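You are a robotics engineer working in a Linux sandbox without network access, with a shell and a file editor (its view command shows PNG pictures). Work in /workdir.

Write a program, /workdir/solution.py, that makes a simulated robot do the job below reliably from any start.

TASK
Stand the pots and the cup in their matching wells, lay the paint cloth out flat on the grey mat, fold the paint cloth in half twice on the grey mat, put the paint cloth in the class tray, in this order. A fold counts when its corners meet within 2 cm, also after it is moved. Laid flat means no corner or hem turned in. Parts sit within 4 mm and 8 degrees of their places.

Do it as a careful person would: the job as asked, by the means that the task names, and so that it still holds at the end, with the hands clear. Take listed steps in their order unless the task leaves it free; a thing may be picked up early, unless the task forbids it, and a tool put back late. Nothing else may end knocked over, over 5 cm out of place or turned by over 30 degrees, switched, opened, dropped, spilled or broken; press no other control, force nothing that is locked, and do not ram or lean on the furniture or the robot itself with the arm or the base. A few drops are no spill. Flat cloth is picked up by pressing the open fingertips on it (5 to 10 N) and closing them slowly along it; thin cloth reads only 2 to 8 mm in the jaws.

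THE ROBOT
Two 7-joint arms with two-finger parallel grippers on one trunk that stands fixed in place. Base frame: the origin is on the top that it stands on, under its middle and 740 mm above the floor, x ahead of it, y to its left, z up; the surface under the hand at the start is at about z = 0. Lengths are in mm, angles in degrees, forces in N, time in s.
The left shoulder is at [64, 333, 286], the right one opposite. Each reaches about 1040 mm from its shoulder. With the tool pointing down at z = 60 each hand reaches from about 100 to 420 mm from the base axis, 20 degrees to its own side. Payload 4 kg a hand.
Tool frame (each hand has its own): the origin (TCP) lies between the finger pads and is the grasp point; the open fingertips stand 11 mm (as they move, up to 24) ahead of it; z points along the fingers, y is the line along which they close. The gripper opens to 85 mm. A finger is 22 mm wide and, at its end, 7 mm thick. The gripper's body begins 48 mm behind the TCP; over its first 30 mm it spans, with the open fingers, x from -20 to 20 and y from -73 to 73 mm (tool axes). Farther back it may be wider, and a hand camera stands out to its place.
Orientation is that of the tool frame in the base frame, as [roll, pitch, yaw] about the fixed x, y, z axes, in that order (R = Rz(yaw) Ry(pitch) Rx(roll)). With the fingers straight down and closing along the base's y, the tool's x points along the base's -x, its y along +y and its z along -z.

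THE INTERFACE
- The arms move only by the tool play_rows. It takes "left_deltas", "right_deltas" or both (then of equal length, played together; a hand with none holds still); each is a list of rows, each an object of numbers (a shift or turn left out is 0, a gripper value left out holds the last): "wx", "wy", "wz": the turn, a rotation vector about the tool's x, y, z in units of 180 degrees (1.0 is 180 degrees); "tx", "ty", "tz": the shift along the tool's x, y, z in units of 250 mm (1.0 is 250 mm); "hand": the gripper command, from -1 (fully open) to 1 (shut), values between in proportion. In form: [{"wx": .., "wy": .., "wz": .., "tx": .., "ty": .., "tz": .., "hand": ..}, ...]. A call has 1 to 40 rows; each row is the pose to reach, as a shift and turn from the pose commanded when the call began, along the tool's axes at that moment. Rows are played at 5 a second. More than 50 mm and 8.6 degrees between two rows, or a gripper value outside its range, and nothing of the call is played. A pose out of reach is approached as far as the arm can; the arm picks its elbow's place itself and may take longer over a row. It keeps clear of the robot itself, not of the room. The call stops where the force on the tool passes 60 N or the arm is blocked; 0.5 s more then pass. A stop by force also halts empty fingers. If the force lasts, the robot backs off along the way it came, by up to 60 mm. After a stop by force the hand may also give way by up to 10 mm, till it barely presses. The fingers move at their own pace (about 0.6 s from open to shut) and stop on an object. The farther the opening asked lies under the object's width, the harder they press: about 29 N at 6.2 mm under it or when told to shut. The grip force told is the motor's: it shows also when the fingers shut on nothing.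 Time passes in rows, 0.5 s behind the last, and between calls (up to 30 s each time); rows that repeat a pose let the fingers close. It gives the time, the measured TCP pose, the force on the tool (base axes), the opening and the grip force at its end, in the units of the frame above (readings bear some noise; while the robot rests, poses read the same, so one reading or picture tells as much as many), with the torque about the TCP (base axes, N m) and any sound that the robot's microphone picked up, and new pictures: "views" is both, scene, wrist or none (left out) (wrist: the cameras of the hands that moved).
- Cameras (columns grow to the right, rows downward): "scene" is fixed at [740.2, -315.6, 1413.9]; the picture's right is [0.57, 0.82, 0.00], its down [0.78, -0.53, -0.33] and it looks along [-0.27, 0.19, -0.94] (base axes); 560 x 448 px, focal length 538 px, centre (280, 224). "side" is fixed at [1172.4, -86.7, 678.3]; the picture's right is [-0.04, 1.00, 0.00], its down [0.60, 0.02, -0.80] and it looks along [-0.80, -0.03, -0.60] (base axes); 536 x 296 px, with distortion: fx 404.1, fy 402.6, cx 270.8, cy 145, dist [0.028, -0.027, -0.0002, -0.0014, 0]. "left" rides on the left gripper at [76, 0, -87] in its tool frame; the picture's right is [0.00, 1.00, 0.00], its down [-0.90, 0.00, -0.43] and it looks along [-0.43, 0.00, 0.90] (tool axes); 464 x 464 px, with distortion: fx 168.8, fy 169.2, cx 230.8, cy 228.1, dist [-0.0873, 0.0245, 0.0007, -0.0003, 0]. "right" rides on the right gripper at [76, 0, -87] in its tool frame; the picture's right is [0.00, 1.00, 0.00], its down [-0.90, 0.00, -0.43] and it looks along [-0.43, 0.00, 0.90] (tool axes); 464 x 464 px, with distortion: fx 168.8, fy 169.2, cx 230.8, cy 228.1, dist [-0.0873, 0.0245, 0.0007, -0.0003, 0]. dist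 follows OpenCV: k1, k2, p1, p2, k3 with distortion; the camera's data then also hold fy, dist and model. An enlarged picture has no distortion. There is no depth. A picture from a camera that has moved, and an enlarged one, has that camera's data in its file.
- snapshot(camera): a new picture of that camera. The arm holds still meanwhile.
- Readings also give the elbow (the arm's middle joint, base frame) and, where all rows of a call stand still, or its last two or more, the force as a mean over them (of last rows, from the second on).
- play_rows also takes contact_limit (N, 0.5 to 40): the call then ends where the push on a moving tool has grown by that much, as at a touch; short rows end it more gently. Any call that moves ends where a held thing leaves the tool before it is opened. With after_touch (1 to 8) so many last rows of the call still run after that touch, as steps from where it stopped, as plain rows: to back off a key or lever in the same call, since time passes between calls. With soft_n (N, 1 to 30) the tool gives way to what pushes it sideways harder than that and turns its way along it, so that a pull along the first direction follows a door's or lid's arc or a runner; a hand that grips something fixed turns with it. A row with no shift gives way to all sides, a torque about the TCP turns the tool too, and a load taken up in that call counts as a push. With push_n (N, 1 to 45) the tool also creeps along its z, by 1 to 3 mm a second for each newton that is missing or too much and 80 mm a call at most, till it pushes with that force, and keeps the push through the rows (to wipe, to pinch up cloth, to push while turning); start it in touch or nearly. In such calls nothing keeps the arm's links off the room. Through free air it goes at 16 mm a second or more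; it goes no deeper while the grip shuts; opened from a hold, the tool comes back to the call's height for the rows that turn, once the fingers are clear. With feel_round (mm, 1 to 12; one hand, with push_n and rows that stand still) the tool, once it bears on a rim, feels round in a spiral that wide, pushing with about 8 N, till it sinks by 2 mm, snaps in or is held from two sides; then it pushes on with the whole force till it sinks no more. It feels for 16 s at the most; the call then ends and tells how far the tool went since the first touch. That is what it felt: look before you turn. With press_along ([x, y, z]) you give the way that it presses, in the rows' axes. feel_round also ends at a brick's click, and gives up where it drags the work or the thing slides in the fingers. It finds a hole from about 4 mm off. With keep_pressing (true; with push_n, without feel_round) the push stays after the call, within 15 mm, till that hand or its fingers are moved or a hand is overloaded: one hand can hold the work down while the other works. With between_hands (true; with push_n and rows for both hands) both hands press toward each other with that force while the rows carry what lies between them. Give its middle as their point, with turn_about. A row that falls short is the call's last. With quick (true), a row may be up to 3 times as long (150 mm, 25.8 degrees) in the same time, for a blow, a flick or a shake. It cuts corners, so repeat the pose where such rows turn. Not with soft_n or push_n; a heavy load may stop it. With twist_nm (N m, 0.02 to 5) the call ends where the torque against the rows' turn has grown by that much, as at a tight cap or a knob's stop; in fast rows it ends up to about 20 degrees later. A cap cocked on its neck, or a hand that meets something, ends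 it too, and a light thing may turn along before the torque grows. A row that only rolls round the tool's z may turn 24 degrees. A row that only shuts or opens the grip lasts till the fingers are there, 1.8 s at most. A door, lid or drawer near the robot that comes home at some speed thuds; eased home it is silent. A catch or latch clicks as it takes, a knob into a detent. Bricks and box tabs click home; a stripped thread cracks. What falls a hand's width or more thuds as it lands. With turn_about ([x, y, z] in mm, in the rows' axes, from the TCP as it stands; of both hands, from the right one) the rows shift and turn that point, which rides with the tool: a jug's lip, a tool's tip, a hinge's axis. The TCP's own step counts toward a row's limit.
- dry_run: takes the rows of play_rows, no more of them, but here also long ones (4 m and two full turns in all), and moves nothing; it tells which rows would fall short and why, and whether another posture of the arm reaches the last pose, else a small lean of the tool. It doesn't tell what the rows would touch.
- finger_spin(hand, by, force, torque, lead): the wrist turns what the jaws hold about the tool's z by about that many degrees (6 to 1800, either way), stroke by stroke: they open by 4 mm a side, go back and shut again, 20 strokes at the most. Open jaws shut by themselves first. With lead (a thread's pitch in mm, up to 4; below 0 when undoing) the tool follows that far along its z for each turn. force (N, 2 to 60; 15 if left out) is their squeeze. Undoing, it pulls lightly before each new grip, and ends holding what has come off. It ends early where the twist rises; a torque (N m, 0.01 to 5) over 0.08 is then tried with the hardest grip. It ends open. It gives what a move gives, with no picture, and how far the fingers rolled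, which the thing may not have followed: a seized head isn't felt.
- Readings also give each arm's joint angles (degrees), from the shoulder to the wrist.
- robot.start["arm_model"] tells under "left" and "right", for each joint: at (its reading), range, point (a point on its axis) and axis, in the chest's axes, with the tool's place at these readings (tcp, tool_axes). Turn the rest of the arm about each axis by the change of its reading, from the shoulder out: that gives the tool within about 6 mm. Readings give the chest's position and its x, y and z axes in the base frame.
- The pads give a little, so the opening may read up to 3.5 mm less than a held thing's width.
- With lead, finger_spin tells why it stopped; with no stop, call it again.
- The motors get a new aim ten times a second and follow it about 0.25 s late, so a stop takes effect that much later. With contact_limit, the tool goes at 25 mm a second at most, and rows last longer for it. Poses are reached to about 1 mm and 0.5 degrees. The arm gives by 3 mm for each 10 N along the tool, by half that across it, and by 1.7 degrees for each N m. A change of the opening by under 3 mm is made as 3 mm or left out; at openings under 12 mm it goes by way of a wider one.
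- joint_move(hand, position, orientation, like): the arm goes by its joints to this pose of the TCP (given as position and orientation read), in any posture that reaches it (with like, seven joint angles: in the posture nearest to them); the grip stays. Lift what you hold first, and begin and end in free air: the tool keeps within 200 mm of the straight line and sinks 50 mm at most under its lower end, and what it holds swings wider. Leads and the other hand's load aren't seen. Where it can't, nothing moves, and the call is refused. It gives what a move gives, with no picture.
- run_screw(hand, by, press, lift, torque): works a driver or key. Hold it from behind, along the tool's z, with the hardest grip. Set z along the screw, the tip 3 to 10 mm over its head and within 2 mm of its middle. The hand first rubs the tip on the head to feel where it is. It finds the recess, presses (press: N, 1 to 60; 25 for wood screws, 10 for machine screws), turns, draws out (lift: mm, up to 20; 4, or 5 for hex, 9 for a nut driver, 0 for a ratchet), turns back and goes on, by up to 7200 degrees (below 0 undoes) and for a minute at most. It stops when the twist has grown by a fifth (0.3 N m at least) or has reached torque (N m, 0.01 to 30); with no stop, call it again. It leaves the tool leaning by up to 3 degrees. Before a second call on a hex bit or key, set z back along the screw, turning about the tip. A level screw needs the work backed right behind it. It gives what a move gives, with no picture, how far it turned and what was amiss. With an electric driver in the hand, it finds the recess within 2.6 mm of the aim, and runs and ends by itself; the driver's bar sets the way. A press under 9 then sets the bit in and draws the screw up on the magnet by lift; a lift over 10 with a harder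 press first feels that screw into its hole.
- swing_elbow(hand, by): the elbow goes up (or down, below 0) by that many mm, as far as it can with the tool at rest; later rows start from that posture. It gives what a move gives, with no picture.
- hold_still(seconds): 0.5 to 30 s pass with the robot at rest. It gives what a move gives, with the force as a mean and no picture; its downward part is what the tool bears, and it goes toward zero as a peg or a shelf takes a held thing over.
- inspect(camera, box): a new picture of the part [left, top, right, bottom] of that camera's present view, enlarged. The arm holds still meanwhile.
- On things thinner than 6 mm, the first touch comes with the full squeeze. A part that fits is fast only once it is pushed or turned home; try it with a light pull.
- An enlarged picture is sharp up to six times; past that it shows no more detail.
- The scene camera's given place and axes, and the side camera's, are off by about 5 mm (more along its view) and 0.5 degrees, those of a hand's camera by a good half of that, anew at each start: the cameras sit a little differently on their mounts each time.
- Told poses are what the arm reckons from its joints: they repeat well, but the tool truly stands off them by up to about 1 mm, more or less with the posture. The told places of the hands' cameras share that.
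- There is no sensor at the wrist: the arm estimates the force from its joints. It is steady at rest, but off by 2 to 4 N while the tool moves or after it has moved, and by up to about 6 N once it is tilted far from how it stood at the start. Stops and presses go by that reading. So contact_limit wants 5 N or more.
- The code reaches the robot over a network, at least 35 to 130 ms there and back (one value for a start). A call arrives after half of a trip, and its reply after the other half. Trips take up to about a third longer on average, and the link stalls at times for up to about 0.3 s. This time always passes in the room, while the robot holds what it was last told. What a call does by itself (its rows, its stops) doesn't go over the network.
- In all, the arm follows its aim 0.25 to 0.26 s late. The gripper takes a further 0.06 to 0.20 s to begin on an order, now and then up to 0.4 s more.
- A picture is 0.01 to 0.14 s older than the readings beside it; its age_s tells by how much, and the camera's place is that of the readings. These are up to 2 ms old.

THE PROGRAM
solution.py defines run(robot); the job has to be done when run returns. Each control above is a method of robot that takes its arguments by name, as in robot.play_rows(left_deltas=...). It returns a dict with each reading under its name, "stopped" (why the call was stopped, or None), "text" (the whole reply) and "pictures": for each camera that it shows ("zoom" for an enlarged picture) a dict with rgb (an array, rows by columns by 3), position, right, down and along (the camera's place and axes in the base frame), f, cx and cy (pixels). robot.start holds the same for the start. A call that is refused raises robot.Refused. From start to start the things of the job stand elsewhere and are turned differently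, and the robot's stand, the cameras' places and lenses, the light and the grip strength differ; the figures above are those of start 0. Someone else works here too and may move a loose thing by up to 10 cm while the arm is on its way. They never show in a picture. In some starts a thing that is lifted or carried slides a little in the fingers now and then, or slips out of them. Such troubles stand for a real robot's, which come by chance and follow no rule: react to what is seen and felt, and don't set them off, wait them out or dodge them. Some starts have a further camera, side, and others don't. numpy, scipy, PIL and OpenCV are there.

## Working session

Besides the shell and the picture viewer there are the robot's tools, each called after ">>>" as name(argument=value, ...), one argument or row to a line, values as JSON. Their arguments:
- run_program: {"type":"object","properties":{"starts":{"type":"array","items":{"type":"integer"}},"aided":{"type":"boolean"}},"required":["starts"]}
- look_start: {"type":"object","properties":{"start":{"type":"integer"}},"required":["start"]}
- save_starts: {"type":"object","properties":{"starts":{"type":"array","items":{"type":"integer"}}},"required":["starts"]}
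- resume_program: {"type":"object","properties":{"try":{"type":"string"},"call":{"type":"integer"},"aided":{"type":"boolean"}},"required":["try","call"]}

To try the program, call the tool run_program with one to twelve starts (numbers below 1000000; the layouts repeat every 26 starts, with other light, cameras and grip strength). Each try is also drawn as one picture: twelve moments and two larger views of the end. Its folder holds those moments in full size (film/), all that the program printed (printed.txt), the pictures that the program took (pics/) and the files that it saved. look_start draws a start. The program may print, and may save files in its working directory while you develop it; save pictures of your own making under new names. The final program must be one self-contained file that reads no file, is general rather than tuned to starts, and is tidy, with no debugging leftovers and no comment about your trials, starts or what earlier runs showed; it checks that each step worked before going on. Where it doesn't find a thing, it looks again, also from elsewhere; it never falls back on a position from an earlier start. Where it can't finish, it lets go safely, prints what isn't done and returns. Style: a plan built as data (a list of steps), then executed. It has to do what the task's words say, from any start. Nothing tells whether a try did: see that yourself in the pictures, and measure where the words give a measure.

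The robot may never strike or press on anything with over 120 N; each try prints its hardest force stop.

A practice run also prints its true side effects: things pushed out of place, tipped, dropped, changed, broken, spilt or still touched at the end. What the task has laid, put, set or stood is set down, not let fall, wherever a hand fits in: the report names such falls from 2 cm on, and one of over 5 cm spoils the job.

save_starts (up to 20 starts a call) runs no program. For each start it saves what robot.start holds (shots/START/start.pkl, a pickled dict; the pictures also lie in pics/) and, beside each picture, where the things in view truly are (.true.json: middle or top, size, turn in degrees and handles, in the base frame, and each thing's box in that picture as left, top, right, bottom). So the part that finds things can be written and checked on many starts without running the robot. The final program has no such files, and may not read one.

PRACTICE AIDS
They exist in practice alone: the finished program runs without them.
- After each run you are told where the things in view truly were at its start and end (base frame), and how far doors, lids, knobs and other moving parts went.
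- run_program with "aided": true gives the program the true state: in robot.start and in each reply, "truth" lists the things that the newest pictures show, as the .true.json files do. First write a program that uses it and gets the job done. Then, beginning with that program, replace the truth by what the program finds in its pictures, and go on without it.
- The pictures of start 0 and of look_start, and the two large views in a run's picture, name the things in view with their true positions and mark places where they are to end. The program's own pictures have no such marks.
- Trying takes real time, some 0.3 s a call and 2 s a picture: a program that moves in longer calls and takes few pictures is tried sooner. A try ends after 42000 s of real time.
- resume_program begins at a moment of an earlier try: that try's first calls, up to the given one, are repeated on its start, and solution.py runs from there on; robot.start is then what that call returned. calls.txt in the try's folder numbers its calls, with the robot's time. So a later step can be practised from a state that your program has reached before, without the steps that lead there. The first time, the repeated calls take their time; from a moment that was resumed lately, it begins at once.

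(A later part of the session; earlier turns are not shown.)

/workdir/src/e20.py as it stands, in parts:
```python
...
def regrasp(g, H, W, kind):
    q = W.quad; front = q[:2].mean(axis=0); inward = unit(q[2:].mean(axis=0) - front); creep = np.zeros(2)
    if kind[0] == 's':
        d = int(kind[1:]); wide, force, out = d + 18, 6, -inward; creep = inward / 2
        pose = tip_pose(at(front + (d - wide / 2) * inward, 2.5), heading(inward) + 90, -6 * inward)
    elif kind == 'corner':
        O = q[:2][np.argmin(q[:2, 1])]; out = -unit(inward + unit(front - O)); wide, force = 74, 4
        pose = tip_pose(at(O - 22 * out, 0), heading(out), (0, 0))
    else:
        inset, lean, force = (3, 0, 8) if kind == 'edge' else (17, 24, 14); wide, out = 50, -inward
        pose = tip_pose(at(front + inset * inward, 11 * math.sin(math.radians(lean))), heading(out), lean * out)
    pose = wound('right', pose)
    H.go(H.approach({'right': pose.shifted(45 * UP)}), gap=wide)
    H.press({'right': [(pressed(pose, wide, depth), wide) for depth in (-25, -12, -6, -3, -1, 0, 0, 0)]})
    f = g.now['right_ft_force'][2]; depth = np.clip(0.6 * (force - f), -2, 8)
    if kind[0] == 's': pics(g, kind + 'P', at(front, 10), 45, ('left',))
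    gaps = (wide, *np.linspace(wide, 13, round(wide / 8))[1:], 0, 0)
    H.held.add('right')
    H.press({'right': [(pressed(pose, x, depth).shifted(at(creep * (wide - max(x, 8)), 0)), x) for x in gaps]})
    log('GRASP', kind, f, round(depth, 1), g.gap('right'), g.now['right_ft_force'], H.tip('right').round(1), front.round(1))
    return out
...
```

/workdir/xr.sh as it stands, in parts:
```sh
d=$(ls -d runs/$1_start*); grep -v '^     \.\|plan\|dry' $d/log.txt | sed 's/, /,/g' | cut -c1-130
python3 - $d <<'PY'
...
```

>>> run_program(
  starts=[1,4,5,6,7,8,16,17,20,22,13,31],
  aided=true,
)

```text
start 1: the program ran to its end; ended at 777 s after 344 calls; force stops 0; side effects: none; picture: runs/037_start1/film.png
truly, at the start (base frame, mm): white class paint pot middle [107.0, -225.0, 22.0], turned -111.0 degrees; yellow class paint pot middle [238.0, -199.0, 22.0], turned -129.0 degrees; red class paint pot middle [68.0, -90.0, 22.0], turned 123.0 degrees; blue class paint pot middle [411.0, -154.0, 22.0], turned -61.0 degrees; black class paint pot middle [322.0, -134.0, 22.0], turned -113.0 degrees; green rinsing cup middle [565.0, -134.0, 30.0], turned -89.0 degrees; paint cloth middle [245.0, -337.0, 22.0], its own corners [[265.0, -333.0, 1.0], [189.0, -408.0, 1.0], [326.0, -391.0, 1.0], [267.0, -185.0, 5.0]], 27% lying open; grey mat top [410.0, 170.0, 0.0], turned -90.0 degrees; class tray top [522.0, -312.0, 6.0], turned -90.0 degrees; class tray middle [495.0, -312.0, 10.0], turned -90.0 degrees
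truly, at the end (base frame, mm): white class paint pot middle [402.0, -213.0, 28.0], turned -97.0 degrees; yellow class paint pot middle [402.0, -250.0, 28.0], turned -118.0 degrees; red class paint pot middle [402.0, -289.0, 28.0], turned 102.0 degrees; blue class paint pot middle [402.0, -325.0, 28.0], turned -60.0 degrees; black class paint pot middle [402.0, -364.0, 28.0], turned -114.0 degrees; green rinsing cup middle [404.0, -405.0, 36.0], turned -89.0 degrees; paint cloth middle [499.0, -308.0, 16.0], its own corners [[486.0, -196.0, 12.0], [477.0, -196.0, 12.0], [461.0, -205.0, 9.0], [478.0, -201.0, 10.0]], 23% lying open; grey mat top [410.0, 170.0, 0.0], turned -90.0 degrees; class tray top [521.0, -312.0, 6.0], turned -90.0 degrees; class tray middle [494.0, -312.0, 10.0], turned -90.0 degrees; teal t-shirt middle [275.0, 563.0, 31.0], its own corners (two of the hem, then the upper outer ends) [[197.0, 556.0, 1.0], [269.0, 566.0, 1.0], [325.0, 462.0, 1.0], [221.0, 638.0, 1.0]], the middle of its top edge [359.0, 539.0, 5.0], 20% lying open; folded teal t-shirt middle [531.0, 555.0, 31.0], turned -89.0 degrees; folded teal t-shirt middle [530.0, 547.0, 10.0], turned -91.0 degrees

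start 4: the program ran to its end; ended at 602 s after 273 calls; force stops 0; side effects: none; picture: runs/037_start4/film.png
truly, at the start (base frame, mm): white class paint pot middle [376.0, -131.0, 22.0], turned -82.0 degrees; yellow class paint pot middle [237.0, -220.0, 22.0], turned 125.0 degrees; red class paint pot middle [435.0, -122.0, 22.0], turned -90.0 degrees; blue class paint pot middle [293.0, -147.0, 22.0], turned 117.0 degrees; black class paint pot middle [120.0, -176.0, 22.0], turned 152.0 degrees; green rinsing cup middle [548.0, -127.0, 30.0], turned 91.0 degrees; paint cloth middle [226.0, -357.0, 24.0], its own corners [[249.0, -349.0, 1.0], [150.0, -424.0, 1.0], [295.0, -419.0, 1.0], [258.0, -212.0, 25.0]], 28% lying open; grey mat top [410.0, 170.0, 0.0], turned -90.0 degrees; class tray top [522.0, -312.0, 6.0], turned -90.0 degrees; class tray middle [495.0, -312.0, 10.0], turned -90.0 degrees
truly, at the end (base frame, mm): white class paint pot middle [404.0, -214.0, 28.0], turned -83.0 degrees; yellow class paint pot middle [403.0, -252.0, 28.0], turned 145.0 degrees; red class paint pot middle [403.0, -289.0, 28.0], turned -62.0 degrees; blue class paint pot middle [404.0, -327.0, 28.0], turned 118.0 degrees; black class paint pot middle [403.0, -366.0, 28.0], turned 152.0 degrees; green rinsing cup middle [405.0, -408.0, 36.0], turned 90.0 degrees; paint cloth middle [500.0, -313.0, 18.0], its own corners [[484.0, -197.0, 25.0], [502.0, -209.0, 12.0], [427.0, -240.0, 22.0], [466.0, -198.0, 8.0]], 23% lying open; grey mat top [410.0, 170.0, 0.0], turned -90.0 degrees; class tray top [522.0, -314.0, 6.0], turned -90.0 degrees; class tray middle [495.0, -314.0, 10.0], turned -90.0 degrees; teal t-shirt middle [274.0,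 563.0, 31.0], its own corners (two of the hem, then the upper outer ends) [[197.0, 556.0, 1.0], [269.0, 566.0, 1.0], [325.0, 462.0, 1.0], [220.0, 638.0, 1.0]], the middle of its top edge [359.0, 539.0, 5.0], 20% lying open; folded teal t-shirt middle [531.0, 555.0, 31.0], turned -89.0 degrees; folded teal t-shirt middle [530.0, 547.0, 10.0], turned -91.0 degrees

start 5: the program ran to its end; ended at 739 s after 331 calls; force stops 0; side effects: none; picture: runs/037_start5/film.png
truly, at the start (base frame, mm): white class paint pot middle [204.0, -192.0, 22.0], turned 88.0 degrees; yellow class paint pot middle [373.0, -123.0, 22.0], turned 57.0 degrees; red class paint pot middle [487.0, -133.0, 22.0], turned -114.0 degrees; blue class paint pot middle [69.0, -111.0, 22.0], turned 149.0 degrees; black class paint pot middle [287.0, -138.0, 22.0], turned -106.0 degrees; green rinsing cup middle [651.0, -127.0, 30.0], turned -101.0 degrees; paint cloth middle [243.0, -375.0, 22.0], its own corners [[257.0, -385.0, 1.0], [166.0, -437.0, 1.0], [328.0, -409.0, 1.0], [273.0, -213.0, 2.0]], 29% lying open; grey mat top [410.0, 170.0, 0.0], turned -90.0 degrees; class tray top [522.0, -312.0, 6.0], turned -90.0 degrees; class tray middle [495.0, -312.0, 10.0], turned -90.0 degrees
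truly, at the end (base frame, mm): white class paint pot middle [402.0, -212.0, 28.0], turned 114.0 degrees; yellow class paint pot middle [401.0, -250.0, 28.0], turned 57.0 degrees; red class paint pot middle [400.0, -287.0, 28.0], turned -117.0 degrees; blue class paint pot middle [399.0, -325.0, 28.0], turned 178.0 degrees; black class paint pot middle [399.0, -363.0, 28.0], turned -107.0 degrees; green rinsing cup middle [401.0, -404.0, 36.0], turned -99.0 degrees; paint cloth middle [506.0, -311.0, 18.0], its own corners [[534.0, -200.0, 13.0], [539.0, -197.0, 14.0], [445.0, -214.0, 10.0], [443.0, -226.0, 10.0]], 24% lying open; grey mat top [410.0, 170.0, 0.0], turned -90.0 degrees; class tray top [520.0, -313.0, 6.0], turned -91.0 degrees; class tray middle [493.0, -313.0, 10.0], turned -91.0 degrees; teal t-shirt middle [275.0, 563.0, 31.0], its own corners (two of the hem, then the upper outer ends) [[197.0, 556.0, 1.0], [269.0, 566.0, 1.0], [325.0, 462.0, 1.0], [221.0, 638.0, 1.0]], the middle of its top edge [359.0, 539.0, 5.0], 20% lying open; folded teal t-shirt middle [531.0, 555.0, 31.0], turned -89.0 degrees; folded teal t-shirt middle [530.0, 547.0, 10.0], turned -91.0 degrees

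start 6: the program ran to its end; ended at 822 s after 339 calls; force stops 0; side effects: paint cloth is still touched; picture: runs/037_start6/film.png
truly, at the start (base frame, mm): white class paint pot middle [359.0, -126.0, 22.0], turned -14.0 degrees; yellow class paint pot middle [107.0, -9.0, 22.0], turned -56.0 degrees; red class paint pot middle [241.0, -206.0, 22.0], turned 88.0 degrees; blue class paint pot middle [247.0, -117.0, 22.0], turned 140.0 degrees; black class paint pot middle [129.0, -177.0, 22.0], turned 137.0 degrees; green rinsing cup middle [471.0, -123.0, 30.0], turned -119.0 degrees; paint cloth middle [263.0, -335.0, 21.0], its own corners [[281.0, -352.0, 5.0], [188.0, -428.0, 3.0], [345.0, -392.0, 1.0], [293.0, -184.0, 2.0]], 30% lying open; grey mat top [410.0, 170.0, 0.0], turned -90.0 degrees; class tray top [522.0, -312.0, 6.0], turned -90.0 degrees; class tray middle [495.0, -312.0, 10.0], turned -90.0 degrees
truly, at the end (base frame, mm): white class paint pot middle [408.0, -213.0, 28.0], turned -14.0 degrees; yellow class paint pot middle [408.0, -251.0, 28.0], turned 34.0 degrees; red class paint pot middle [407.0, -289.0, 28.0], turned 98.0 degrees; blue class paint pot middle [407.0, -327.0, 28.0], turned 138.0 degrees; black class paint pot middle [407.0, -364.0, 28.0], turned 135.0 degrees; green rinsing cup middle [409.0, -406.0, 36.0], turned -120.0 degrees; paint cloth middle [398.0, 119.0, 259.0], its own corners [[396.0, -77.0, 133.0], [388.0, 307.0, 131.0], [379.0, 322.0, 319.0], [371.0, -62.0, 330.0]], 14% lying open; grey mat top [410.0, 170.0, 0.0], turned -90.0 degrees; class tray top [525.0, -313.0, 6.0], turned -90.0 degrees; folded teal t-shirt middle [531.0, 555.0, 31.0], turned -89.0 degrees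; teal t-shirt middle [275.0, 563.0, 31.0], its own corners (two of the hem, then the upper outer ends) [[197.0, 556.0, 1.0], [269.0, 566.0, 1.0], [325.0, 462.0, 1.0], [221.0, 638.0, 1.0]], the middle of its top edge [359.0, 539.0, 5.0], 20% lying open; folded teal t-shirt middle [530.0, 547.0, 10.0], turned -91.0 degrees; class tray middle [498.0, -313.0, 10.0], turned -90.0 degrees
Stopped: time. Not done: lay the cloth flat on the mat; fold the cloth once

start 7: the program ran to its end; ended at 465 s after 218 calls; force stops 0; side effects: none; picture: runs/037_start7/film.png
truly, at the start (base frame, mm): white class paint pot middle [185.0, -190.0, 22.0], turned -121.0 degrees; yellow class paint pot middle [117.0, -45.0, 22.0], turned -12.0 degrees; red class paint pot middle [605.0, -163.0, 22.0], turned -13.0 degrees; blue class paint pot middle [-2.0, -114.0, 22.0], turned 59.0 degrees; black class paint pot middle [246.0, -204.0, 22.0], turned -113.0 degrees; green rinsing cup middle [500.0, -189.0, 30.0], turned -98.0 degrees; paint cloth middle [263.0, -396.0, 22.0], its own corners [[289.0, -406.0, 1.0], [178.0, -483.0, 3.0], [347.0, -448.0, 1.0], [275.0, -240.0, 1.0]], 30% lying open; grey mat top [410.0, 120.0, 0.0], turned -90.0 degrees; class tray top [522.0, -362.0, 6.0], turned -90.0 degrees; class tray middle [495.0, -362.0, 10.0], turned -90.0 degrees
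truly, at the end (base frame, mm): white class paint pot middle [404.0, -263.0, 28.0], turned -92.0 degrees; yellow class paint pot middle [403.0, -300.0, 28.0], turned -49.0 degrees; red class paint pot middle [403.0, -339.0, 28.0], turned -14.0 degrees; blue class paint pot middle [403.0, -377.0, 28.0], turned 109.0 degrees; black class paint pot middle [403.0, -415.0, 28.0], turned -73.0 degrees; green rinsing cup middle [406.0, -455.0, 36.0], turned -98.0 degrees; paint cloth middle [528.0, -365.0, 14.0], its own corners [[489.0, -270.0, 7.0], [468.0, -298.0, 13.0], [482.0, -260.0, 21.0], [461.0, -260.0, 7.0]], 25% lying open; grey mat top [410.0, 120.0, 0.0], turned -90.0 degrees; class tray top [522.0, -362.0, 6.0], turned -90.0 degrees; class tray middle [495.0, -362.0, 10.0], turned -90.0 degrees; teal t-shirt middle [274.0, 513.0, 31.0], its own corners (two of the hem, then the upper outer ends) [[197.0, 506.0, 1.0], [269.0, 516.0, 1.0], [325.0, 412.0, 1.0], [220.0, 588.0, 1.0]], the middle of its top edge [359.0, 489.0, 5.0], 20% lying open; folded teal t-shirt middle [531.0, 505.0, 31.0], turned -89.0 degrees; folded teal t-shirt middle [530.0, 497.0, 10.0], turned -91.0 degrees

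start 8: the program ran to its end; ended at 881 s after 340 calls; force stops 0; side effects: paint cloth is still touched; picture: runs/037_start8/film.png
truly, at the start (base frame, mm): white class paint pot middle [358.0, -126.0, 22.0], turned -65.0 degrees; yellow class paint pot middle [181.0, -221.0, 22.0], turned -147.0 degrees; red class paint pot middle [432.0, -144.0, 22.0], turned -127.0 degrees; blue class paint pot middle [281.0, -115.0, 22.0], turned 45.0 degrees; black class paint pot middle [583.0, -137.0, 22.0], turned 12.0 degrees; green rinsing cup middle [520.0, -132.0, 30.0], turned -80.0 degrees; paint cloth middle [249.0, -365.0, 23.0], its own corners [[258.0, -368.0, 1.0], [164.0, -434.0, 4.0], [336.0, -397.0, 1.0], [287.0, -205.0, 1.0]], 27% lying open; grey mat top [410.0, 170.0, 0.0], turned -90.0 degrees; class tray top [522.0, -312.0, 6.0], turned -90.0 degrees; class tray middle [495.0, -312.0, 10.0], turned -90.0 degrees
truly, at the end (base frame, mm): white class paint pot middle [402.0, -213.0, 28.0], turned -64.0 degrees; yellow class paint pot middle [402.0, -250.0, 28.0], turned -128.0 degrees; red class paint pot middle [401.0, -288.0, 28.0], turned -127.0 degrees; blue class paint pot middle [401.0, -326.0, 28.0], turned 46.0 degrees; black class paint pot middle [402.0, -363.0, 28.0], turned -83.0 degrees; green rinsing cup middle [404.0, -407.0, 36.0], turned -110.0 degrees; paint cloth middle [447.0, 158.0, 29.0], its own corners [[306.0, 232.0, 121.0], [577.0, 229.0, 1.0], [660.0, 137.0, 1.0], [447.0, 181.0, 1.0]], 40% lying open; grey mat top [410.0, 170.0, 0.0], turned -90.0 degrees; class tray top [521.0, -312.0, 6.0], turned -90.0 degrees; teal t-shirt middle [275.0, 563.0, 31.0], its own corners (two of the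 hem, then the upper outer ends) [[197.0, 556.0, 1.0], [269.0, 566.0, 1.0], [325.0, 462.0, 1.0], [221.0, 638.0, 1.0]], the middle of its top edge [359.0, 539.0, 5.0], 20% lying open; class tray middle [494.0, -312.0, 10.0], turned -90.0 degrees
Stopped: time. Not done: lay the cloth flat on the mat; fold the cloth once

start 16: the program ran to its end; ended at 835 s after 363 calls; force stops 0; side effects: paint cloth is still touched; picture: runs/037_start16/film.png
truly, at the start (base frame, mm): white class paint pot middle [411.0, -136.0, 22.0], turned 92.0 degrees; yellow class paint pot middle [209.0, -231.0, 22.0], turned 155.0 degrees; red class paint pot middle [81.0, -80.0, 22.0], turned 148.0 degrees; blue class paint pot middle [297.0, -132.0, 22.0], turned 32.0 degrees; black class paint pot middle [603.0, -140.0, 22.0], turned -31.0 degrees; green rinsing cup middle [528.0, -149.0, 30.0], turned -87.0 degrees; paint cloth middle [262.0, -318.0, 20.0], its own corners [[287.0, -332.0, 1.0], [188.0, -387.0, 1.0], [363.0, -381.0, 1.0], [280.0, -160.0, 1.0]], 30% lying open; grey mat top [410.0, 170.0, 0.0], turned -90.0 degrees; class tray top [522.0, -312.0, 6.0], turned -90.0 degrees; class tray middle [495.0, -312.0, 10.0], turned -90.0 degrees
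truly, at the end (base frame, mm): white class paint pot middle [400.0, -213.0, 28.0], turned 92.0 degrees; yellow class paint pot middle [400.0, -250.0, 28.0], turned -154.0 degrees; red class paint pot middle [400.0, -289.0, 28.0], turned 118.0 degrees; blue class paint pot middle [400.0, -326.0, 28.0], turned 31.0 degrees; black class paint pot middle [400.0, -364.0, 28.0], turned -29.0 degrees; green rinsing cup middle [402.0, -406.0, 36.0], turned -89.0 degrees; paint cloth middle [450.0, 57.0, 7.0], its own corners [[549.0, 107.0, 1.0], [541.0, 109.0, 5.0], [556.0, 103.0, 7.0], [556.0, 99.0, 5.0]], 23% lying open; grey mat top [410.0, 170.0, 0.0], turned -90.0 degrees; class tray top [520.0, -312.0, 6.0], turned -90.0 degrees; class tray middle [493.0, -312.0, 10.0], turned -90.0 degrees; teal t-shirt middle [275.0, 563.0, 31.0], its own corners (two of the hem, then the upper outer ends) [[197.0, 556.0, 1.0], [269.0, 566.0, 1.0], [325.0, 462.0, 1.0], [221.0, 638.0, 1.0]], the middle of its top edge [359.0, 539.0, 5.0], 20% lying open; folded teal t-shirt middle [530.0, 547.0, 10.0], turned -91.0 degrees; folded teal t-shirt middle [531.0, 555.0, 31.0], turned -89.0 degrees

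start 17: the program ran to its end; ended at 1012 s after 423 calls; force stops 0; side effects: none; picture: runs/037_start17/film.png
truly, at the start (base frame, mm): white class paint pot middle [257.0, 75.0, 22.0], turned -154.0 degrees; yellow class paint pot middle [232.0, -147.0, 22.0], turned 147.0 degrees; red class paint pot middle [448.0, -111.0, 22.0], turned -85.0 degrees; blue class paint pot middle [364.0, -141.0, 22.0], turned 141.0 degrees; black class paint pot middle [136.0, -195.0, 22.0], turned 6.0 degrees; green rinsing cup middle [534.0, -134.0, 30.0], turned -123.0 degrees; paint cloth middle [274.0, -324.0, 20.0], its own corners [[289.0, -325.0, 1.0], [191.0, -411.0, 3.0], [359.0, -381.0, 1.0], [281.0, -161.0, 1.0]], 31% lying open; grey mat top [410.0, 170.0, 0.0], turned -90.0 degrees; class tray top [522.0, -312.0, 6.0], turned -90.0 degrees; class tray middle [495.0, -312.0, 10.0], turned -90.0 degrees
truly, at the end (base frame, mm): white class paint pot middle [405.0, -214.0, 28.0], turned -154.0 degrees; yellow class paint pot middle [405.0, -252.0, 28.0], turned 146.0 degrees; red class paint pot middle [405.0, -290.0, 28.0], turned -87.0 degrees; blue class paint pot middle [405.0, -329.0, 28.0], turned 161.0 degrees; black class paint pot middle [405.0, -365.0, 28.0], turned 7.0 degrees; green rinsing cup middle [407.0, -408.0, 36.0], turned -37.0 degrees; paint cloth middle [522.0, -317.0, 10.0], its own corners [[465.0, -209.0, 12.0], [476.0, -210.0, 13.0], [425.0, -273.0, 21.0], [456.0, -221.0, 14.0]], 31% lying open; grey mat top [410.0, 170.0, 0.0], turned -90.0 degrees; class tray top [523.0, -314.0, 6.0], turned -90.0 degrees; class tray middle [496.0, -314.0, 10.0], turned -90.0 degrees; teal t-shirt middle [275.0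, 563.0, 31.0], its own corners (two of the hem, then the upper outer ends) [[197.0, 556.0, 1.0], [269.0, 566.0, 1.0], [325.0, 462.0, 1.0], [221.0, 638.0, 1.0]], the middle of its top edge [359.0, 539.0, 5.0], 20% lying open; folded teal t-shirt middle [531.0, 555.0, 31.0], turned -89.0 degrees; folded teal t-shirt middle [530.0, 547.0, 10.0], turned -91.0 degrees

start 20: the program ran to its end; ended at 809 s after 352 calls; force stops 0; side effects: paint cloth is still touched; picture: runs/037_start20/film.png
truly, at the start (base frame, mm): white class paint pot middle [226.0, -123.0, 22.0], turned 115.0 degrees; yellow class paint pot middle [110.0, -214.0, 22.0], turned -74.0 degrees; red class paint pot middle [536.0, -145.0, 22.0], turned 14.0 degrees; blue class paint pot middle [106.0, -146.0, 22.0], turned -71.0 degrees; black class paint pot middle [310.0, -153.0, 22.0], turned 64.0 degrees; green rinsing cup middle [433.0, -111.0, 30.0], turned -119.0 degrees; paint cloth middle [273.0, -333.0, 22.0], its own corners [[284.0, -325.0, 1.0], [182.0, -408.0, 3.0], [357.0, -364.0, 1.0], [315.0, -174.0, 1.0]], 30% lying open; grey mat top [410.0, 170.0, 0.0], turned -90.0 degrees; class tray top [522.0, -312.0, 6.0], turned -90.0 degrees; class tray middle [495.0, -312.0, 10.0], turned -90.0 degrees
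truly, at the end (base frame, mm): white class paint pot middle [401.0, -213.0, 28.0], turned 116.0 degrees; yellow class paint pot middle [401.0, -250.0, 28.0], turned -75.0 degrees; red class paint pot middle [401.0, -288.0, 28.0], turned 14.0 degrees; blue class paint pot middle [401.0, -327.0, 28.0], turned -70.0 degrees; black class paint pot middle [402.0, -365.0, 28.0], turned 65.0 degrees; green rinsing cup middle [404.0, -406.0, 36.0], turned -118.0 degrees; paint cloth middle [415.0, 25.0, 5.0], its own corners [[535.0, 56.0, 1.0], [506.0, 86.0, 6.0], [494.0, 96.0, 3.0], [512.0, 78.0, 6.0]], 27% lying open; grey mat top [410.0, 170.0, 0.0], turned -90.0 degrees; class tray top [521.0, -312.0, 6.0], turned -90.0 degrees; class tray middle [494.0, -312.0, 10.0], turned -90.0 degrees; teal t-shirt middle [274.0, 563.0, 31.0], its own corners (two of the hem, then the upper outer ends) [[197.0, 556.0, 1.0], [269.0, 566.0, 1.0], [325.0, 462.0, 1.0], [220.0, 638.0, 1.0]], the middle of its top edge [359.0, 539.0, 5.0], 20% lying open; folded teal t-shirt middle [530.0, 547.0, 10.0], turned -91.0 degrees; folded teal t-shirt middle [531.0, 555.0, 31.0], turned -89.0 degrees

start 22: the program ran to its end; ended at 506 s after 235 calls; force stops 0; side effects: none; picture: runs/037_start22/film.png
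truly, at the start (base frame, mm): white class paint pot middle [277.0, -277.0, 22.0], turned -157.0 degrees; yellow class paint pot middle [139.0, -286.0, 22.0], turned 29.0 degrees; red class paint pot middle [361.0, -266.0, 22.0], turned -36.0 degrees; blue class paint pot middle [-9.0, -161.0, 22.0], turned -63.0 degrees; black class paint pot middle [589.0, -275.0, 22.0], turned -3.0 degrees; green rinsing cup middle [479.0, -290.0, 30.0], turned -130.0 degrees; paint cloth middle [208.0, -515.0, 21.0], its own corners [[230.0, -519.0, 1.0], [141.0, -590.0, 1.0], [275.0, -579.0, 1.0], [237.0, -365.0, 1.0]], 28% lying open; grey mat top [360.0, 20.0, 0.0], turned -90.0 degrees; class tray top [472.0, -462.0, 6.0], turned -90.0 degrees; class tray middle [445.0, -462.0, 10.0], turned -90.0 degrees
truly, at the end (base frame, mm): white class paint pot middle [359.0, -363.0, 28.0], turned -128.0 degrees; yellow class paint pot middle [358.0, -401.0, 28.0], turned 88.0 degrees; red class paint pot middle [357.0, -438.0, 28.0], turned -38.0 degrees; blue class paint pot middle [355.0, -476.0, 28.0], turned -25.0 degrees; black class paint pot middle [355.0, -515.0, 28.0], turned -5.0 degrees; green rinsing cup middle [356.0, -558.0, 36.0], turned -131.0 degrees; paint cloth middle [470.0, -462.0, 15.0], its own corners [[410.0, -363.0, 7.0], [415.0, -363.0, 9.0], [398.0, -388.0, 7.0], [442.0, -364.0, 7.0]], 25% lying open; grey mat top [360.0, 20.0, 0.0], turned -90.0 degrees; class tray top [475.0, -466.0, 6.0], turned -92.0 degrees; class tray middle [448.0, -465.0, 10.0], turned -92.0 degrees; folded teal t-shirt middle [481.0, 405.0, 31.0], turned -89.0 degrees; folded teal t-shirt middle [480.0, 397.0, 10.0], turned -91.0 degrees; teal t-shirt middle [224.0, 413.0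, 31.0], its own corners (two of the hem, then the upper outer ends) [[147.0, 406.0, 1.0], [219.0, 416.0, 1.0], [275.0, 312.0, 1.0], [170.0, 488.0, 1.0]], the middle of its top edge [309.0, 389.0, 5.0], 20% lying open

start 13: the program ran to its end; ended at 507 s after 229 calls; force stops 0; side effects: none; picture: runs/037_start13/film.png
truly, at the start (base frame, mm): white class paint pot middle [305.0, -159.0, 22.0], turned -113.0 degrees; yellow class paint pot middle [204.0, -222.0, 22.0], turned -140.0 degrees; red class paint pot middle [371.0, -145.0, 22.0], turned -104.0 degrees; blue class paint pot middle [84.0, 64.0, 22.0], turned -81.0 degrees; black class paint pot middle [90.0, -58.0, 22.0], turned -130.0 degrees; green rinsing cup middle [543.0, -123.0, 30.0], turned 70.0 degrees; paint cloth middle [273.0, -345.0, 19.0], its own corners [[287.0, -344.0, 1.0], [193.0, -434.0, 4.0], [363.0, -382.0, 1.0], [282.0, -192.0, 1.0]], 28% lying open; grey mat top [410.0, 170.0, 0.0], turned -90.0 degrees; class tray top [522.0, -312.0, 6.0], turned -90.0 degrees; class tray middle [495.0, -312.0, 10.0], turned -90.0 degrees
truly, at the end (base frame, mm): white class paint pot middle [404.0, -215.0, 28.0], turned -115.0 degrees; yellow class paint pot middle [405.0, -254.0, 28.0], turned -130.0 degrees; red class paint pot middle [405.0, -292.0, 28.0], turned -82.0 degrees; blue class paint pot middle [406.0, -330.0, 28.0], turned -61.0 degrees; black class paint pot middle [405.0, -369.0, 28.0], turned -46.0 degrees; green rinsing cup middle [408.0, -410.0, 36.0], turned 71.0 degrees; paint cloth middle [507.0, -313.0, 11.0], its own corners [[437.0, -234.0, 18.0], [420.0, -257.0, 24.0], [434.0, -224.0, 23.0], [437.0, -225.0, 19.0]],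 26% lying open; grey mat top [410.0, 170.0, 0.0], turned -90.0 degrees; class tray top [524.0, -315.0, 6.0], turned -90.0 degrees; class tray middle [497.0, -315.0, 10.0], turned -90.0 degrees; teal t-shirt middle [274.0, 563.0, 31.0], its own corners (two of the hem, then the upper outer ends) [[197.0, 556.0, 1.0], [269.0, 566.0, 1.0], [325.0, 462.0, 1.0], [220.0, 638.0, 1.0]], the middle of its top edge [359.0, 539.0, 5.0], 20% lying open; folded teal t-shirt middle [531.0, 555.0, 31.0], turned -89.0 degrees; folded teal t-shirt middle [530.0, 547.0, 10.0], turned -91.0 degrees

start 31: the program ran to its end; ended at 778 s after 334 calls; force stops 0; side effects: none; picture: runs/037_start31/film.png
truly, at the start (base frame, mm): white class paint pot middle [204.0, -192.0, 22.0], turned 88.0 degrees; yellow class paint pot middle [373.0, -123.0, 22.0], turned 57.0 degrees; red class paint pot middle [487.0, -133.0, 22.0], turned -114.0 degrees; blue class paint pot middle [69.0, -111.0, 22.0], turned 149.0 degrees; black class paint pot middle [287.0, -138.0, 22.0], turned -106.0 degrees; green rinsing cup middle [651.0, -127.0, 30.0], turned -101.0 degrees; paint cloth middle [243.0, -375.0, 22.0], its own corners [[257.0, -384.0, 1.0], [166.0, -437.0, 1.0], [329.0, -409.0, 1.0], [273.0, -213.0, 2.0]], 29% lying open; grey mat top [410.0, 170.0, 0.0], turned -90.0 degrees; class tray top [522.0, -312.0, 6.0], turned -90.0 degrees; class tray middle [495.0, -312.0, 10.0], turned -90.0 degrees
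truly, at the end (base frame, mm): white class paint pot middle [403.0, -212.0, 28.0], turned 107.0 degrees; yellow class paint pot middle [403.0, -250.0, 28.0], turned 58.0 degrees; red class paint pot middle [402.0, -287.0, 28.0], turned -114.0 degrees; blue class paint pot middle [403.0, -326.0, 28.0], turned 180.0 degrees; black class paint pot middle [403.0, -364.0, 28.0], turned -106.0 degrees; green rinsing cup middle [405.0, -406.0, 36.0], turned -101.0 degrees; paint cloth middle [516.0, -294.0, 17.0], its own corners [[520.0, -169.0, 31.0], [514.0, -164.0, 27.0], [416.0, -243.0, 34.0], [438.0, -251.0, 27.0]], 28% lying open; grey mat top [410.0, 170.0, 0.0], turned -90.0 degrees; class tray top [522.0, -312.0, 6.0], turned -90.0 degrees; class tray middle [495.0, -312.0, 10.0], turned -90.0 degrees; teal t-shirt middle [274.0, 563.0, 31.0], its own corners (two of the hem, then the upper outer ends) [[197.0, 556.0, 1.0], [269.0, 566.0, 1.0], [325.0, 462.0, 1.0], [220.0, 638.0, 1.0]], the middle of its top edge [359.0, 539.0, 5.0], 20% lying open; folded teal t-shirt middle [531.0, 555.0, 31.0], turned -89.0 degrees; folded teal t-shirt middle [530.0, 547.0, 10.0], turned -91.0 degrees
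```

```bash
cd /workdir; python3 st.py 037 | sed 's/^   FLAT/ FLAT/' | cut -c1-420 | sed 's/ F#[0-9]*\[[^]]*\]([0-9,]*) pR[0-9.]*\/L[0-9.]* F#.*END/ ... END/' ; for s in 1 4 5 7 16 17 20 22 13 31; do echo "== $s"; grep -a "VARIANT\|^HEM\|^TWICE\|^CYCLE\|^GRASP" runs/037_start$s/log.txt | sed 's/, /,/g' | awk '/^GRASP/{print "  G",$2,$3,$5; next} /^TWICE/{print $1,$2,$4;next} /^HEM/{next} {print}' | cut -c1-170; done
```

```text
1: pots@174 pL2.9 pR3.6 S440 pR2.9 S373 !noway pL5.2 S395 pL3.1 S374 pL3.1 S191 pL10.4 S437 pL2.9 S376 !noway pR6.0 S432 pR3.1 S376 
 FLAT#14@601 pL3.1/R2.9 ... END 776.6 6313
4: pots@135 pL3.6 pR7.2 S306 pL3.2 S432 pR2.9 S334 pR2.5 S367 !noway pL2.5 S408 pL2.9 S380 
 FLAT#10@423 pL3.2/R3.2 ... END 601.6 5204
5: pots@139 pL2.4 pR4.8 S437 pL4.4 pR4.0 S437 pL2.4 S373 !noway pR7.2 S436 pR4.0 S410 pL3.2/R5.2 S373 !noway pR3.6 S438 pL2.4/R1.6 S263 
 FLAT#17@569 pR2.4/L2.4 ... END 738.4 6026
6: pots@138 pL3.6 pR2.7 S431 pL2.4 pR2.4 S436 pL7.2/R3.3 S381 !noway pL4.8 S438 pL2.4 S438 pL3.9 S393 pL4.8 S392 pL2.1 S186 pR9.6 S437 pL2.7 S417 pR3.3 S385 !noway pL2.7 S438 pL2.7/R3.9 S363 !noway pR4.5 S432 pR4.5 S435 pR2.4 S364 TROUBLE time END 822.3 7163
7: pots@146 pL3.6 pR3.9 S412 pL4.8/R3.9 S244 
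 FLAT#6@288 pL2.7/R3.3 ... END 465.3 3359
8: pots@216 pL7.7 pR5.1 S439 pL4.8 pR5.6 S439 pL3.5 !lost pL4.8 S438 pL6.7 S389 pL3.5 S369 pL4.5 S169 pR7.7 S423 pL8.0 pR6.7 !lost pR8.0 S438 pL2.9 S364 !noway pR4.5 S438 pL1.9 !lost pR2.4 !lost TROUBLE time END 880.9 7179
13: pots@169 pL3.5 pR2.7 S354 pL2.7/R2.7 S247 
 FLAT#6@326 pR2.7/L2.7 ... END 506.4 3765
16: pots@153 pL2.9 pR3.6 S439 !noway pR2.9 S439 pL3.2 pR3.2 S436 pL7.2 S362 !noway pL1.1 S440 pR6.5 S440 pL3.2 pR3.2 S440 pL2.9 S217 pR4.0 S387 pR2.9 S255 
 FLAT#20@700 pL2.9/R3.2 ... END 834.9 7014
17: pots@391 pL2.8 pR4.4 S439 pR4.0 S362 pR8.0 S374 !noway pR3.6 S439 pL2.4 pR4.0 S437 pR2.8 S372 pL2.4/R3.2 S372 
 FLAT#14@829 pL2.4/R5.2 ... END 1012.3 6888
20: pots@134 pL3.6 pR4.4 S439 pL4.0 !lost pL5.1 S432 pR6.1 S373 pR4.0 S378 pL6.8/R4.4 S377 !noway pL4.4 S431 pL3.6 pR5.1 S438 pR2.5 S211 pL3.2 S408 pR5.1 S369 
 FLAT#18@663 pL3.6/R3.2 ... END 809.0 7024
22: pots@172 pR2.0 pL2.3 S400 pR3.5 S360 pL3.5/R2.3 S376 
 FLAT#7@346 pL2.3/R2.3 ... END 505.6 3901
31: pots@151 pL3.2 pR2.3 S439 pL2.3 pR4.0 S439 pL2.3 pR2.3 S439 pL2.3 pR2.3 S437 pL5.2 S431 pL3.6 S411 pL10.8 S400 pL7.2/R4.4 S370 
 FLAT#18@603 pL3.2/R2.3 ... END 778.0 6237
== 1
VARIANT 0 18 8 0 ('s24','s42','edge','corner')
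TWICE False 17
  G s24 0.5 6.5
CYCLE 0 s24 4.4 17 -> 18 [[3,-8],[6,2],[-1,8],[-7,-2]] [[4,-9],[6,1],[-2,8],[-6,-1]]
  G s42 6.7 7.5
CYCLE 1 s42 4.7 18 -> 18 [[4,-9],[6,1],[-2,8],[-6,-1]] [[5,-8],[4,1],[-4,7],[-5,-1]]
  G edge 7.9 3.1
CYCLE 2 edge 2.1 18 -> 33 [[5,-8],[4,1],[-4,7],[-5,-1]] [[8,-10],[7,0],[-15,14],[-1,-4]]
  G corner -0.5 3.6
CYCLE 3 corner 3.6 33 -> 27 [[8,-10],[7,0],[-15,14],[-1,-4]] [[10,4],[2,4],[-14,-6],[2,-2]]
== 4
VARIANT 1 24 8 1 ('s24','s42','edge','corner')
TWICE False 35
  G s24 -0.8 3.2
CYCLE 0 s24 2.2 35 -> 67 [[8,-4],[10,-14],[-14,12],[-4,4]] [[16,-6],[16,-20],[-33,25],[2,1]]
  G s42 0.9 7.2
CYCLE 1 s42 2.9 67 -> 81 [[16,-6],[16,-20],[-33,25],[2,1]] [[21,-6],[16,-25],[-44,30],[7,2]]
  G edge 1.9 4.7
CYCLE 2 edge 1.4 81 -> 90 [[21,-6],[16,-25],[-44,30],[7,2]] [[22,-6],[19,-26],[-51,31],[11,1]]
  G corner 2.4 3.6
CYCLE 3 corner 3.6 90 -> 82 [[22,-6],[19,-26],[-51,31],[11,1]] [[14,14],[32,2],[-43,-29],[-4,13]]
== 5
VARIANT 2 14 8 2 ('s24','s42','edge','corner')
TWICE False 100
  G s24 2.3 2.0
CYCLE 0 s24 2.0 100 -> 100 [[19,-32],[17,-48],[-18,36],[-18,44]] [[19,-32],[17,-49],[-18,36],[-19,44]]
  G s42 1.1 2.0
CYCLE 1 s42 2.0 100 -> 100 [[19,-32],[17,-49],[-18,36],[-19,44]] [[19,-33],[17,-49],[-16,37],[-19,44]]
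  G edge 5.9 4.0
CYCLE 2 edge 3.6 100 -> 103 [[19,-33],[17,-49],[-16,37],[-19,44]] [[20,-34],[18,-50],[-18,38],[-22,46]]
  G corner 3.6 10.0
CYCLE 3 corner 10.0 103 -> 100 [[20,-34],[18,-50],[-18,38],[-22,46]] [[44,9],[49,12],[-45,-5],[-47,-17]]
== 7
VARIANT 4 18 8 1 ('s42','edge','s24','hard')
TWICE True 15
  G s42 2.7 6.9
CYCLE 0 s42 4.5 15 -> 15 [[-8,4],[1,1],[4,0],[4,-5]] [[-7,5],[-1,1],[3,0],[4,-5]]
  G edge 7.5 4.8
CYCLE 1 edge 2.1 15 -> 36 [[-7,5],[-1,1],[3,0],[4,-5]] [[0,6],[-23,3],[12,-4],[12,-4]]
  G s24 0.9 3.6
CYCLE 2 s24 2.1 36 -> 57 [[0,6],[-23,3],[12,-4],[12,-4]] [[8,13],[-39,3],[13,-17],[18,2]]
  G hard 3.0 3.9
CYCLE 3 hard 3.3 57 -> 41 [[8,13],[-39,3],[13,-17],[18,2]] [[14,2],[-7,-26],[7,12],[-14,12]]
== 16
VARIANT 6 14 8 0 ('edge','s24','corner','s42')
TWICE True 10
  G edge 7.1 3.6
CYCLE 0 edge 2.5 10 -> 14 [[-6,2],[1,2],[2,0],[2,-4]] [[-4,2],[-6,4],[4,0],[4,-6]]
  G s24 2.8 11.5
CYCLE 1 s24 2.2 14 -> 16 [[-4,2],[-6,4],[4,0],[4,-6]] [[-2,2],[-8,3],[6,-1],[6,-5]]
  G corner 1.0 4.3
== 17
VARIANT 7 21 11 1 ('edge','s24','corner','s42')
TWICE False 31
  G edge 7.5 4.4
CYCLE 0 edge 2.0 31 -> 41 [[9,-7],[11,-6],[-2,5],[-17,7]] [[14,-10],[13,-10],[-19,15],[-8,5]]
  G s24 1.5 2.4
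CYCLE 1 s24 2.4 41 -> 55 [[14,-10],[13,-10],[-19,15],[-8,5]] [[18,-8],[13,-18],[-28,19],[-3,7]]
  G corner 3.8 4.4
CYCLE 2 corner 4.4 55 -> 55 [[18,-8],[13,-18],[-28,19],[-3,7]] [[17,-9],[12,-18],[-27,20],[-3,6]]
  G s42 3.3 4.8
CYCLE 3 s42 2.8 55 -> 81 [[17,-9],[12,-18],[-27,20],[-3,6]] [[10,19],[20,18],[-30,-45],[0,7]]
== 20
VARIANT 8 18 8 2 ('edge','s24','corner','s42')
TWICE False 56
  G edge 6.8 3.6
CYCLE 0 edge 1.5 56 -> 56 [[23,-20],[-8,4],[-21,14],[5,0]] [[24,-18],[-8,4],[-22,13],[6,0]]
  G s24 1.5 3.2
CYCLE 1 s24 2.1 56 -> 58 [[24,-18],[-8,4],[-22,13],[6,0]] [[23,-23],[-5,6],[-19,17],[0,-1]]
  G corner 4.7 4.8
CYCLE 2 corner 4.8 58 -> 57 [[23,-23],[-5,6],[-19,17],[0,-1]] [[23,-23],[-6,7],[-18,17],[0,-1]]
== 22
VARIANT 9 24 8 0 ('s32','corner','hard','edge')
TWICE True 12
  G s32 3.5 6.4
CYCLE 0 s32 4.3 12 -> 12 [[-1,-1],[4,-3],[3,2],[-7,2]] [[0,-1],[5,-3],[1,3],[-6,2]]
  G corner 2.2 4.1
CYCLE 1 corner 4.1 12 -> 12 [[0,-1],[5,-3],[1,3],[-6,2]] [[1,0],[5,-4],[0,2],[-5,2]]
  G hard 6.3 6.7
CYCLE 2 hard 6.4 12 -> 22 [[1,0],[5,-4],[0,2],[-5,2]] [[6,-2],[6,-6],[-12,7],[0,0]]
  G edge 14.9 6.4
CYCLE 3 edge 4.3 22 -> 50 [[6,-2],[6,-6],[-12,7],[0,0]] [[-6,6],[-1,6],[-18,-18],[26,6]]
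== 13
VARIANT 10 14 8 1 ('s32','corner','hard','edge')
TWICE True 10
  G s32 3.8 6.8
CYCLE 0 s32 4.1 10 -> 10 [[-5,-1],[2,3],[3,4],[0,-6]] [[-3,0],[-1,2],[1,2],[2,-6]]
  G corner 2.3 3.5
CYCLE 1 corner 3.5 10 -> 9 [[-3,0],[-1,2],[1,2],[2,-6]] [[-2,0],[-2,2],[1,3],[2,-5]]
  G hard 7.6 5.9
CYCLE 2 hard 1.9 9 -> 31 [[-2,0],[-2,2],[1,3],[2,-5]] [[4,-2],[-19,8],[6,-1],[8,-6]]
  G edge 10.0 4.3
CYCLE 3 edge 3.5 31 -> 37 [[4,-2],[-19,8],[6,-1],[8,-6]] [[5,1],[-12,-22],[2,11],[5,10]]
== 31
VARIANT 11 21 11 2 ('s32','corner','hard','edge')
TWICE False 129
  G s32 4.4 2.0
CYCLE 0 s32 2.0 129 -> 130 [[24,-49],[21,-55],[-29,64],[-15,39]] [[25,-50],[22,-55],[-28,65],[-19,40]]
  G corner 4.4 3.6
CYCLE 1 corner 3.6 130 -> 133 [[25,-50],[22,-55],[-28,65],[-19,40]] [[24,-54],[24,-52],[-24,70],[-24,38]]
  G hard 3.8 4.8
CYCLE 2 hard 2.9 133 -> 137 [[24,-54],[24,-52],[-24,70],[-24,38]] [[30,-57],[30,-54],[-24,69],[-36,42]]
  G edge 7.6 3.6
CYCLE 3 edge 2.9 137 -> 128 [[30,-57],[30,-54],[-24,69],[-36,42]] [[48,38],[42,43],[-56,-36],[-34,-44]]
```

```bash
cd /workdir && for s in 1 16 22 4 7 17 13 5 20 31; do echo "== $s $(grep -a VARIANT runs/037_start$s/log.txt | cut -c9-22)"; grep -a -A60 "^HEM" runs/037_start$s/log.txt | grep -a "^HEM\|^PINCH\|^PIC . fold\|^SIGHT" | head -6 | sed "s/, /,/g; s/'left'://; s/'right'://; s/\.0\b//g" | awk '/^PIC/{print $3,$5,$6,$7,$8; next} /^SIGHT/{print "after",$5; next} {print}' | cut -c1-170; done
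```

```text
== 1 0 18 8 0 ('s24
HEM [[384.7,125.9],[523.9,126.8]] true [[516,325,1],[525,-68,1],[525,-67,2],[517,319,3]]
PINCH { (6,8), (6.8,9)}
foldlift ('[[519,302,1],[518,-52,1],[519,-51,2],[520,296,3]]',0.46) { ([506,127,30],181,6.5), ([399,126,30],181,3.6)}
foldhang ('[[735,105,19],[736,104,18],[744,106,24],[734,109,31]]',0.06) { ([738,103,208],271,6), ([739,-4,208],271,3.6)}
foldlaid ('[[637,101,2],[641,111,1],[641,111,3],[628,108,2]]',0.25) { ([460,104,18],271,6), ([458,-2,20],271,3.6)}
after ('[[637,101,2],[640,111,2],[633,118,2],[627,108,2]]',0.28)
== 16 6 14 8 0 ('edg
HEM [[381.4,129.7],[519,129.1]] true [[520,326,2],[517,-63,3],[515,-66,2],[518,326,1]]
PINCH { (4,6), (6.8,7)}
foldlift ('[[522,304,2],[514,-43,3],[512,-46,2],[520,304,1]]',0.46) { ([505,129,30],180,6.8), ([395,130,30],179,3.6)}
foldhang ('[[719,110,25],[736,112,32],[731,101,20],[718,106,20]]',0.07) { ([739,107,208],269,6.1), ([739,-4,208],270,3.6)}
foldlaid ('[[626,115,1],[633,116,7],[634,114,6],[634,109,4]]',0.25) { ([455,106,19],270,6.1), ([457,-3,20],270,3.6)}
after ('[[626,115,1],[633,116,7],[634,114,6],[634,109,4]]',0.27)
== 22 9 24 8 0 ('s32
HEM [[384,-2.7],[523.5,-0.5]] true [[514,200,1],[515,-197,1],[520,-198,2],[517,196,2]]
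PINCH { (4.3,6), (4.3,6)}
foldlift ('[[518,176,1],[518,-177,1],[547,-153,1],[520,172,2]]',0.46) { ([499,0,30],180,4.1), ([398,-3,30],180,4.3)}
foldhang ('[[677,63,21],[678,56,20],[680,73,30],[675,60,26]]',0.07) { ([692,45,208],269,4.1), ([691,-56,208],269,4.1)}
foldlaid ('[[577,64,2],[582,62,2],[581,68,3],[571,67,1]]',0.24) { ([407,44,20],269,4.1), ([408,-56,19],269,4.1)}
after ('[[577,64,2],[582,62,2],[581,67,3],[571,67,1]]',0.26)
== 4 1 24 8 1 ('s24
HEM [[384.8,127],[523.7,126.7]] true [[516,328,1],[516,-69,1],[516,-70,3],[518,324,3]]
PINCH { (4,7), (3.2,8)}
foldlift ('[[523,302,1],[516,-52,1],[529,-36,5],[526,297,2]]',0.45) { ([499,127,30],180,3.2), ([399,126,29],180,4)}
foldhang ('[[730,111,21],[737,96,19],[756,110,29],[717,121,34]]',0.06) { ([739,97,207],269,2.9), ([738,-3,209],269,4)}
foldlaid ('[[630,118,3],[639,103,1],[636,109,6],[617,126,1]]',0.25) { ([461,96,27],270,2.9), ([460,-5,27],270,4)}
after ('[[629,118,3],[630,108,4],[607,134,3],[616,126,1]]',0.27)
== 7 4 18 8 1 ('s42
HEM [[380.2,77.5],[518.1,77.5]] true [[516,276,5],[517,-119,4],[515,-122,3],[515,274,1]]
PINCH { (4.5,6), (4.8,8)}
foldlift ('[[522,252,6],[517,-97,4],[515,-100,3],[520,251,1]]',0.47) { ([500,77,30],180,4.8), ([394,77,30],180,4.5)}
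foldhang ('[[705,58,27],[751,67,29],[734,61,19],[721,59,20]]',0.06) { ([739,52,208],270,4.5), ([738,-54,208],270,4.5)}
foldlaid ('[[617,77,1],[628,74,7],[630,73,6],[630,68,1]]',0.23) { ([457,52,27],270,4.5), ([457,-54,28],270,4.5)}
after ('[[618,77,1],[627,74,7],[630,73,6],[630,68,1]]',0.26)
== 17 7 21 11 1 ('ed
HEM [[381.5,129.2],[518.5,127.8]] true [[513,329,1],[509,-69,2],[501,-73,1],[518,321,1]]
PINCH { (3.6,5), (6.4,14)}
foldlift ('[[520,300,1],[514,-49,3],[523,-43,1],[526,288,1]]',0.45) { ([498,128,30],180,2.8), ([396,128,30],179,3.6)}
foldhang ('[[728,121,18],[738,119,17],[740,129,29],[717,126,45]]',0.06) { ([739,102,208],270,3.2), ([739,0,206],270,3.6)}
foldlaid ('[[631,127,1],[634,128,3],[632,131,4],[606,140,4]]',0.24) { ([460,104,27],270,2.8), ([461,1,28],270,3.6)}
after ('[[632,127,1],[634,128,4],[621,139,1],[606,141,4]]',0.27)
== 13 10 14 8 1 ('s3
HEM [[384.1,122.3],[522.3,119.9]] true [[527,317,6],[517,-73,2],[516,-75,1],[524,315,1]]
PINCH { (2.4,6), (4.3,7)}
foldlift ('[[520,297,7],[514,-53,2],[513,-55,1],[519,296,1]]',0.47) { ([507,121,29],179,4.3), ([398,122,31],179,2.4)}
foldhang ('[[716,110,29],[747,105,32],[723,103,23],[721,111,24]]',0.08) { ([743,102,208],269,4.3), ([742,-6,207],269,1.6)}
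foldlaid ('[[619,116,1],[628,122,4],[627,123,1],[625,111,1]]',0.24) { ([458,103,27],269,4.3), ([461,-7,26],270,1.6)}
after ('[[619,116,1],[626,120,5],[627,121,1],[624,111,1]]',0.26)
== 5 2 14 8 2 ('s24
HEM [[380.2,129],[518.1,127.5]] true [[511,-72,2],[513,323,1],[516,326,2],[517,-66,3]]
PINCH { (4.4,6), (4,7)}
foldlift ('[[513,-51,3],[514,307,2],[516,304,3],[517,-46,4]]',0.46) { ([504,128,30],180,2.4), ([394,129,30],180,4.4)}
foldhang ('[[730,27,-10],[719,19,-8],[720,105,28],[747,117,32]]',0.08) { ([740,106,206],270,2.4), ([740,-2,209],271,4)}
foldlaid ('[[668,36,3],[666,20,1],[631,105,4],[631,113,7]]',0.28) { ([458,107,14],271,2.4), ([455,-2,16],270,4)}
after ('[[668,36,3],[666,20,1],[631,105,4],[631,113,7]]',0.3)
== 20 8 18 8 2 ('edg
HEM [[383.9,126.1],[522.1,126.5]] true [[520,-71,1],[520,317,1],[522,318,2],[524,-68,2]]
PINCH { (5.5,6), (6.5,10)}
foldlift ('[[506,-58,1],[533,290,1],[540,283,3],[516,-48,2]]',0.45) { ([504,127,30],181,3.2), ([398,126,29],181,2.1)}
foldhang ('[[724,76,4],[738,114,28],[737,122,39],[744,118,36]]',0.08) { ([739,104,208],270,3.2), ([739,-3,209],271,2.1)}
foldlaid ('[[652,95,1],[622,119,4],[609,129,2],[635,115,3]]',0.27) { ([457,102,17],271,2.9), ([456,-3,15],270,2.1)}
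after ('[[652,96,1],[621,120,4],[608,130,3],[634,116,2]]',0.29)
== 31 11 21 11 2 ('s
HEM [[383.7,127.2],[522.2,129.4]] true [[522,-71,2],[515,322,1],[516,324,2],[525,-65,7]]
PINCH { (3.6,6), (4.8,9)}
foldlift ('[[521,-52,2],[521,307,1],[543,286,1],[523,-45,7]]',0.46) { ([502,130,30],181,2.3), ([398,127,30],181,3.2)}
foldhang ('[[733,17,-14],[730,10,-13],[737,128,38],[758,113,30]]',0.09) { ([739,100,208],270,2.3), ([737,-4,210],270,3.2)}
foldlaid ('[[675,23,5],[672,17,3],[622,136,3],[635,112,11]]',0.3) { ([460,102,14],270,2.3), ([460,-3,16],270,3.2)}
after ('[[675,23,5],[672,17,3],[622,136,3],[636,111,12]]',0.31)
```

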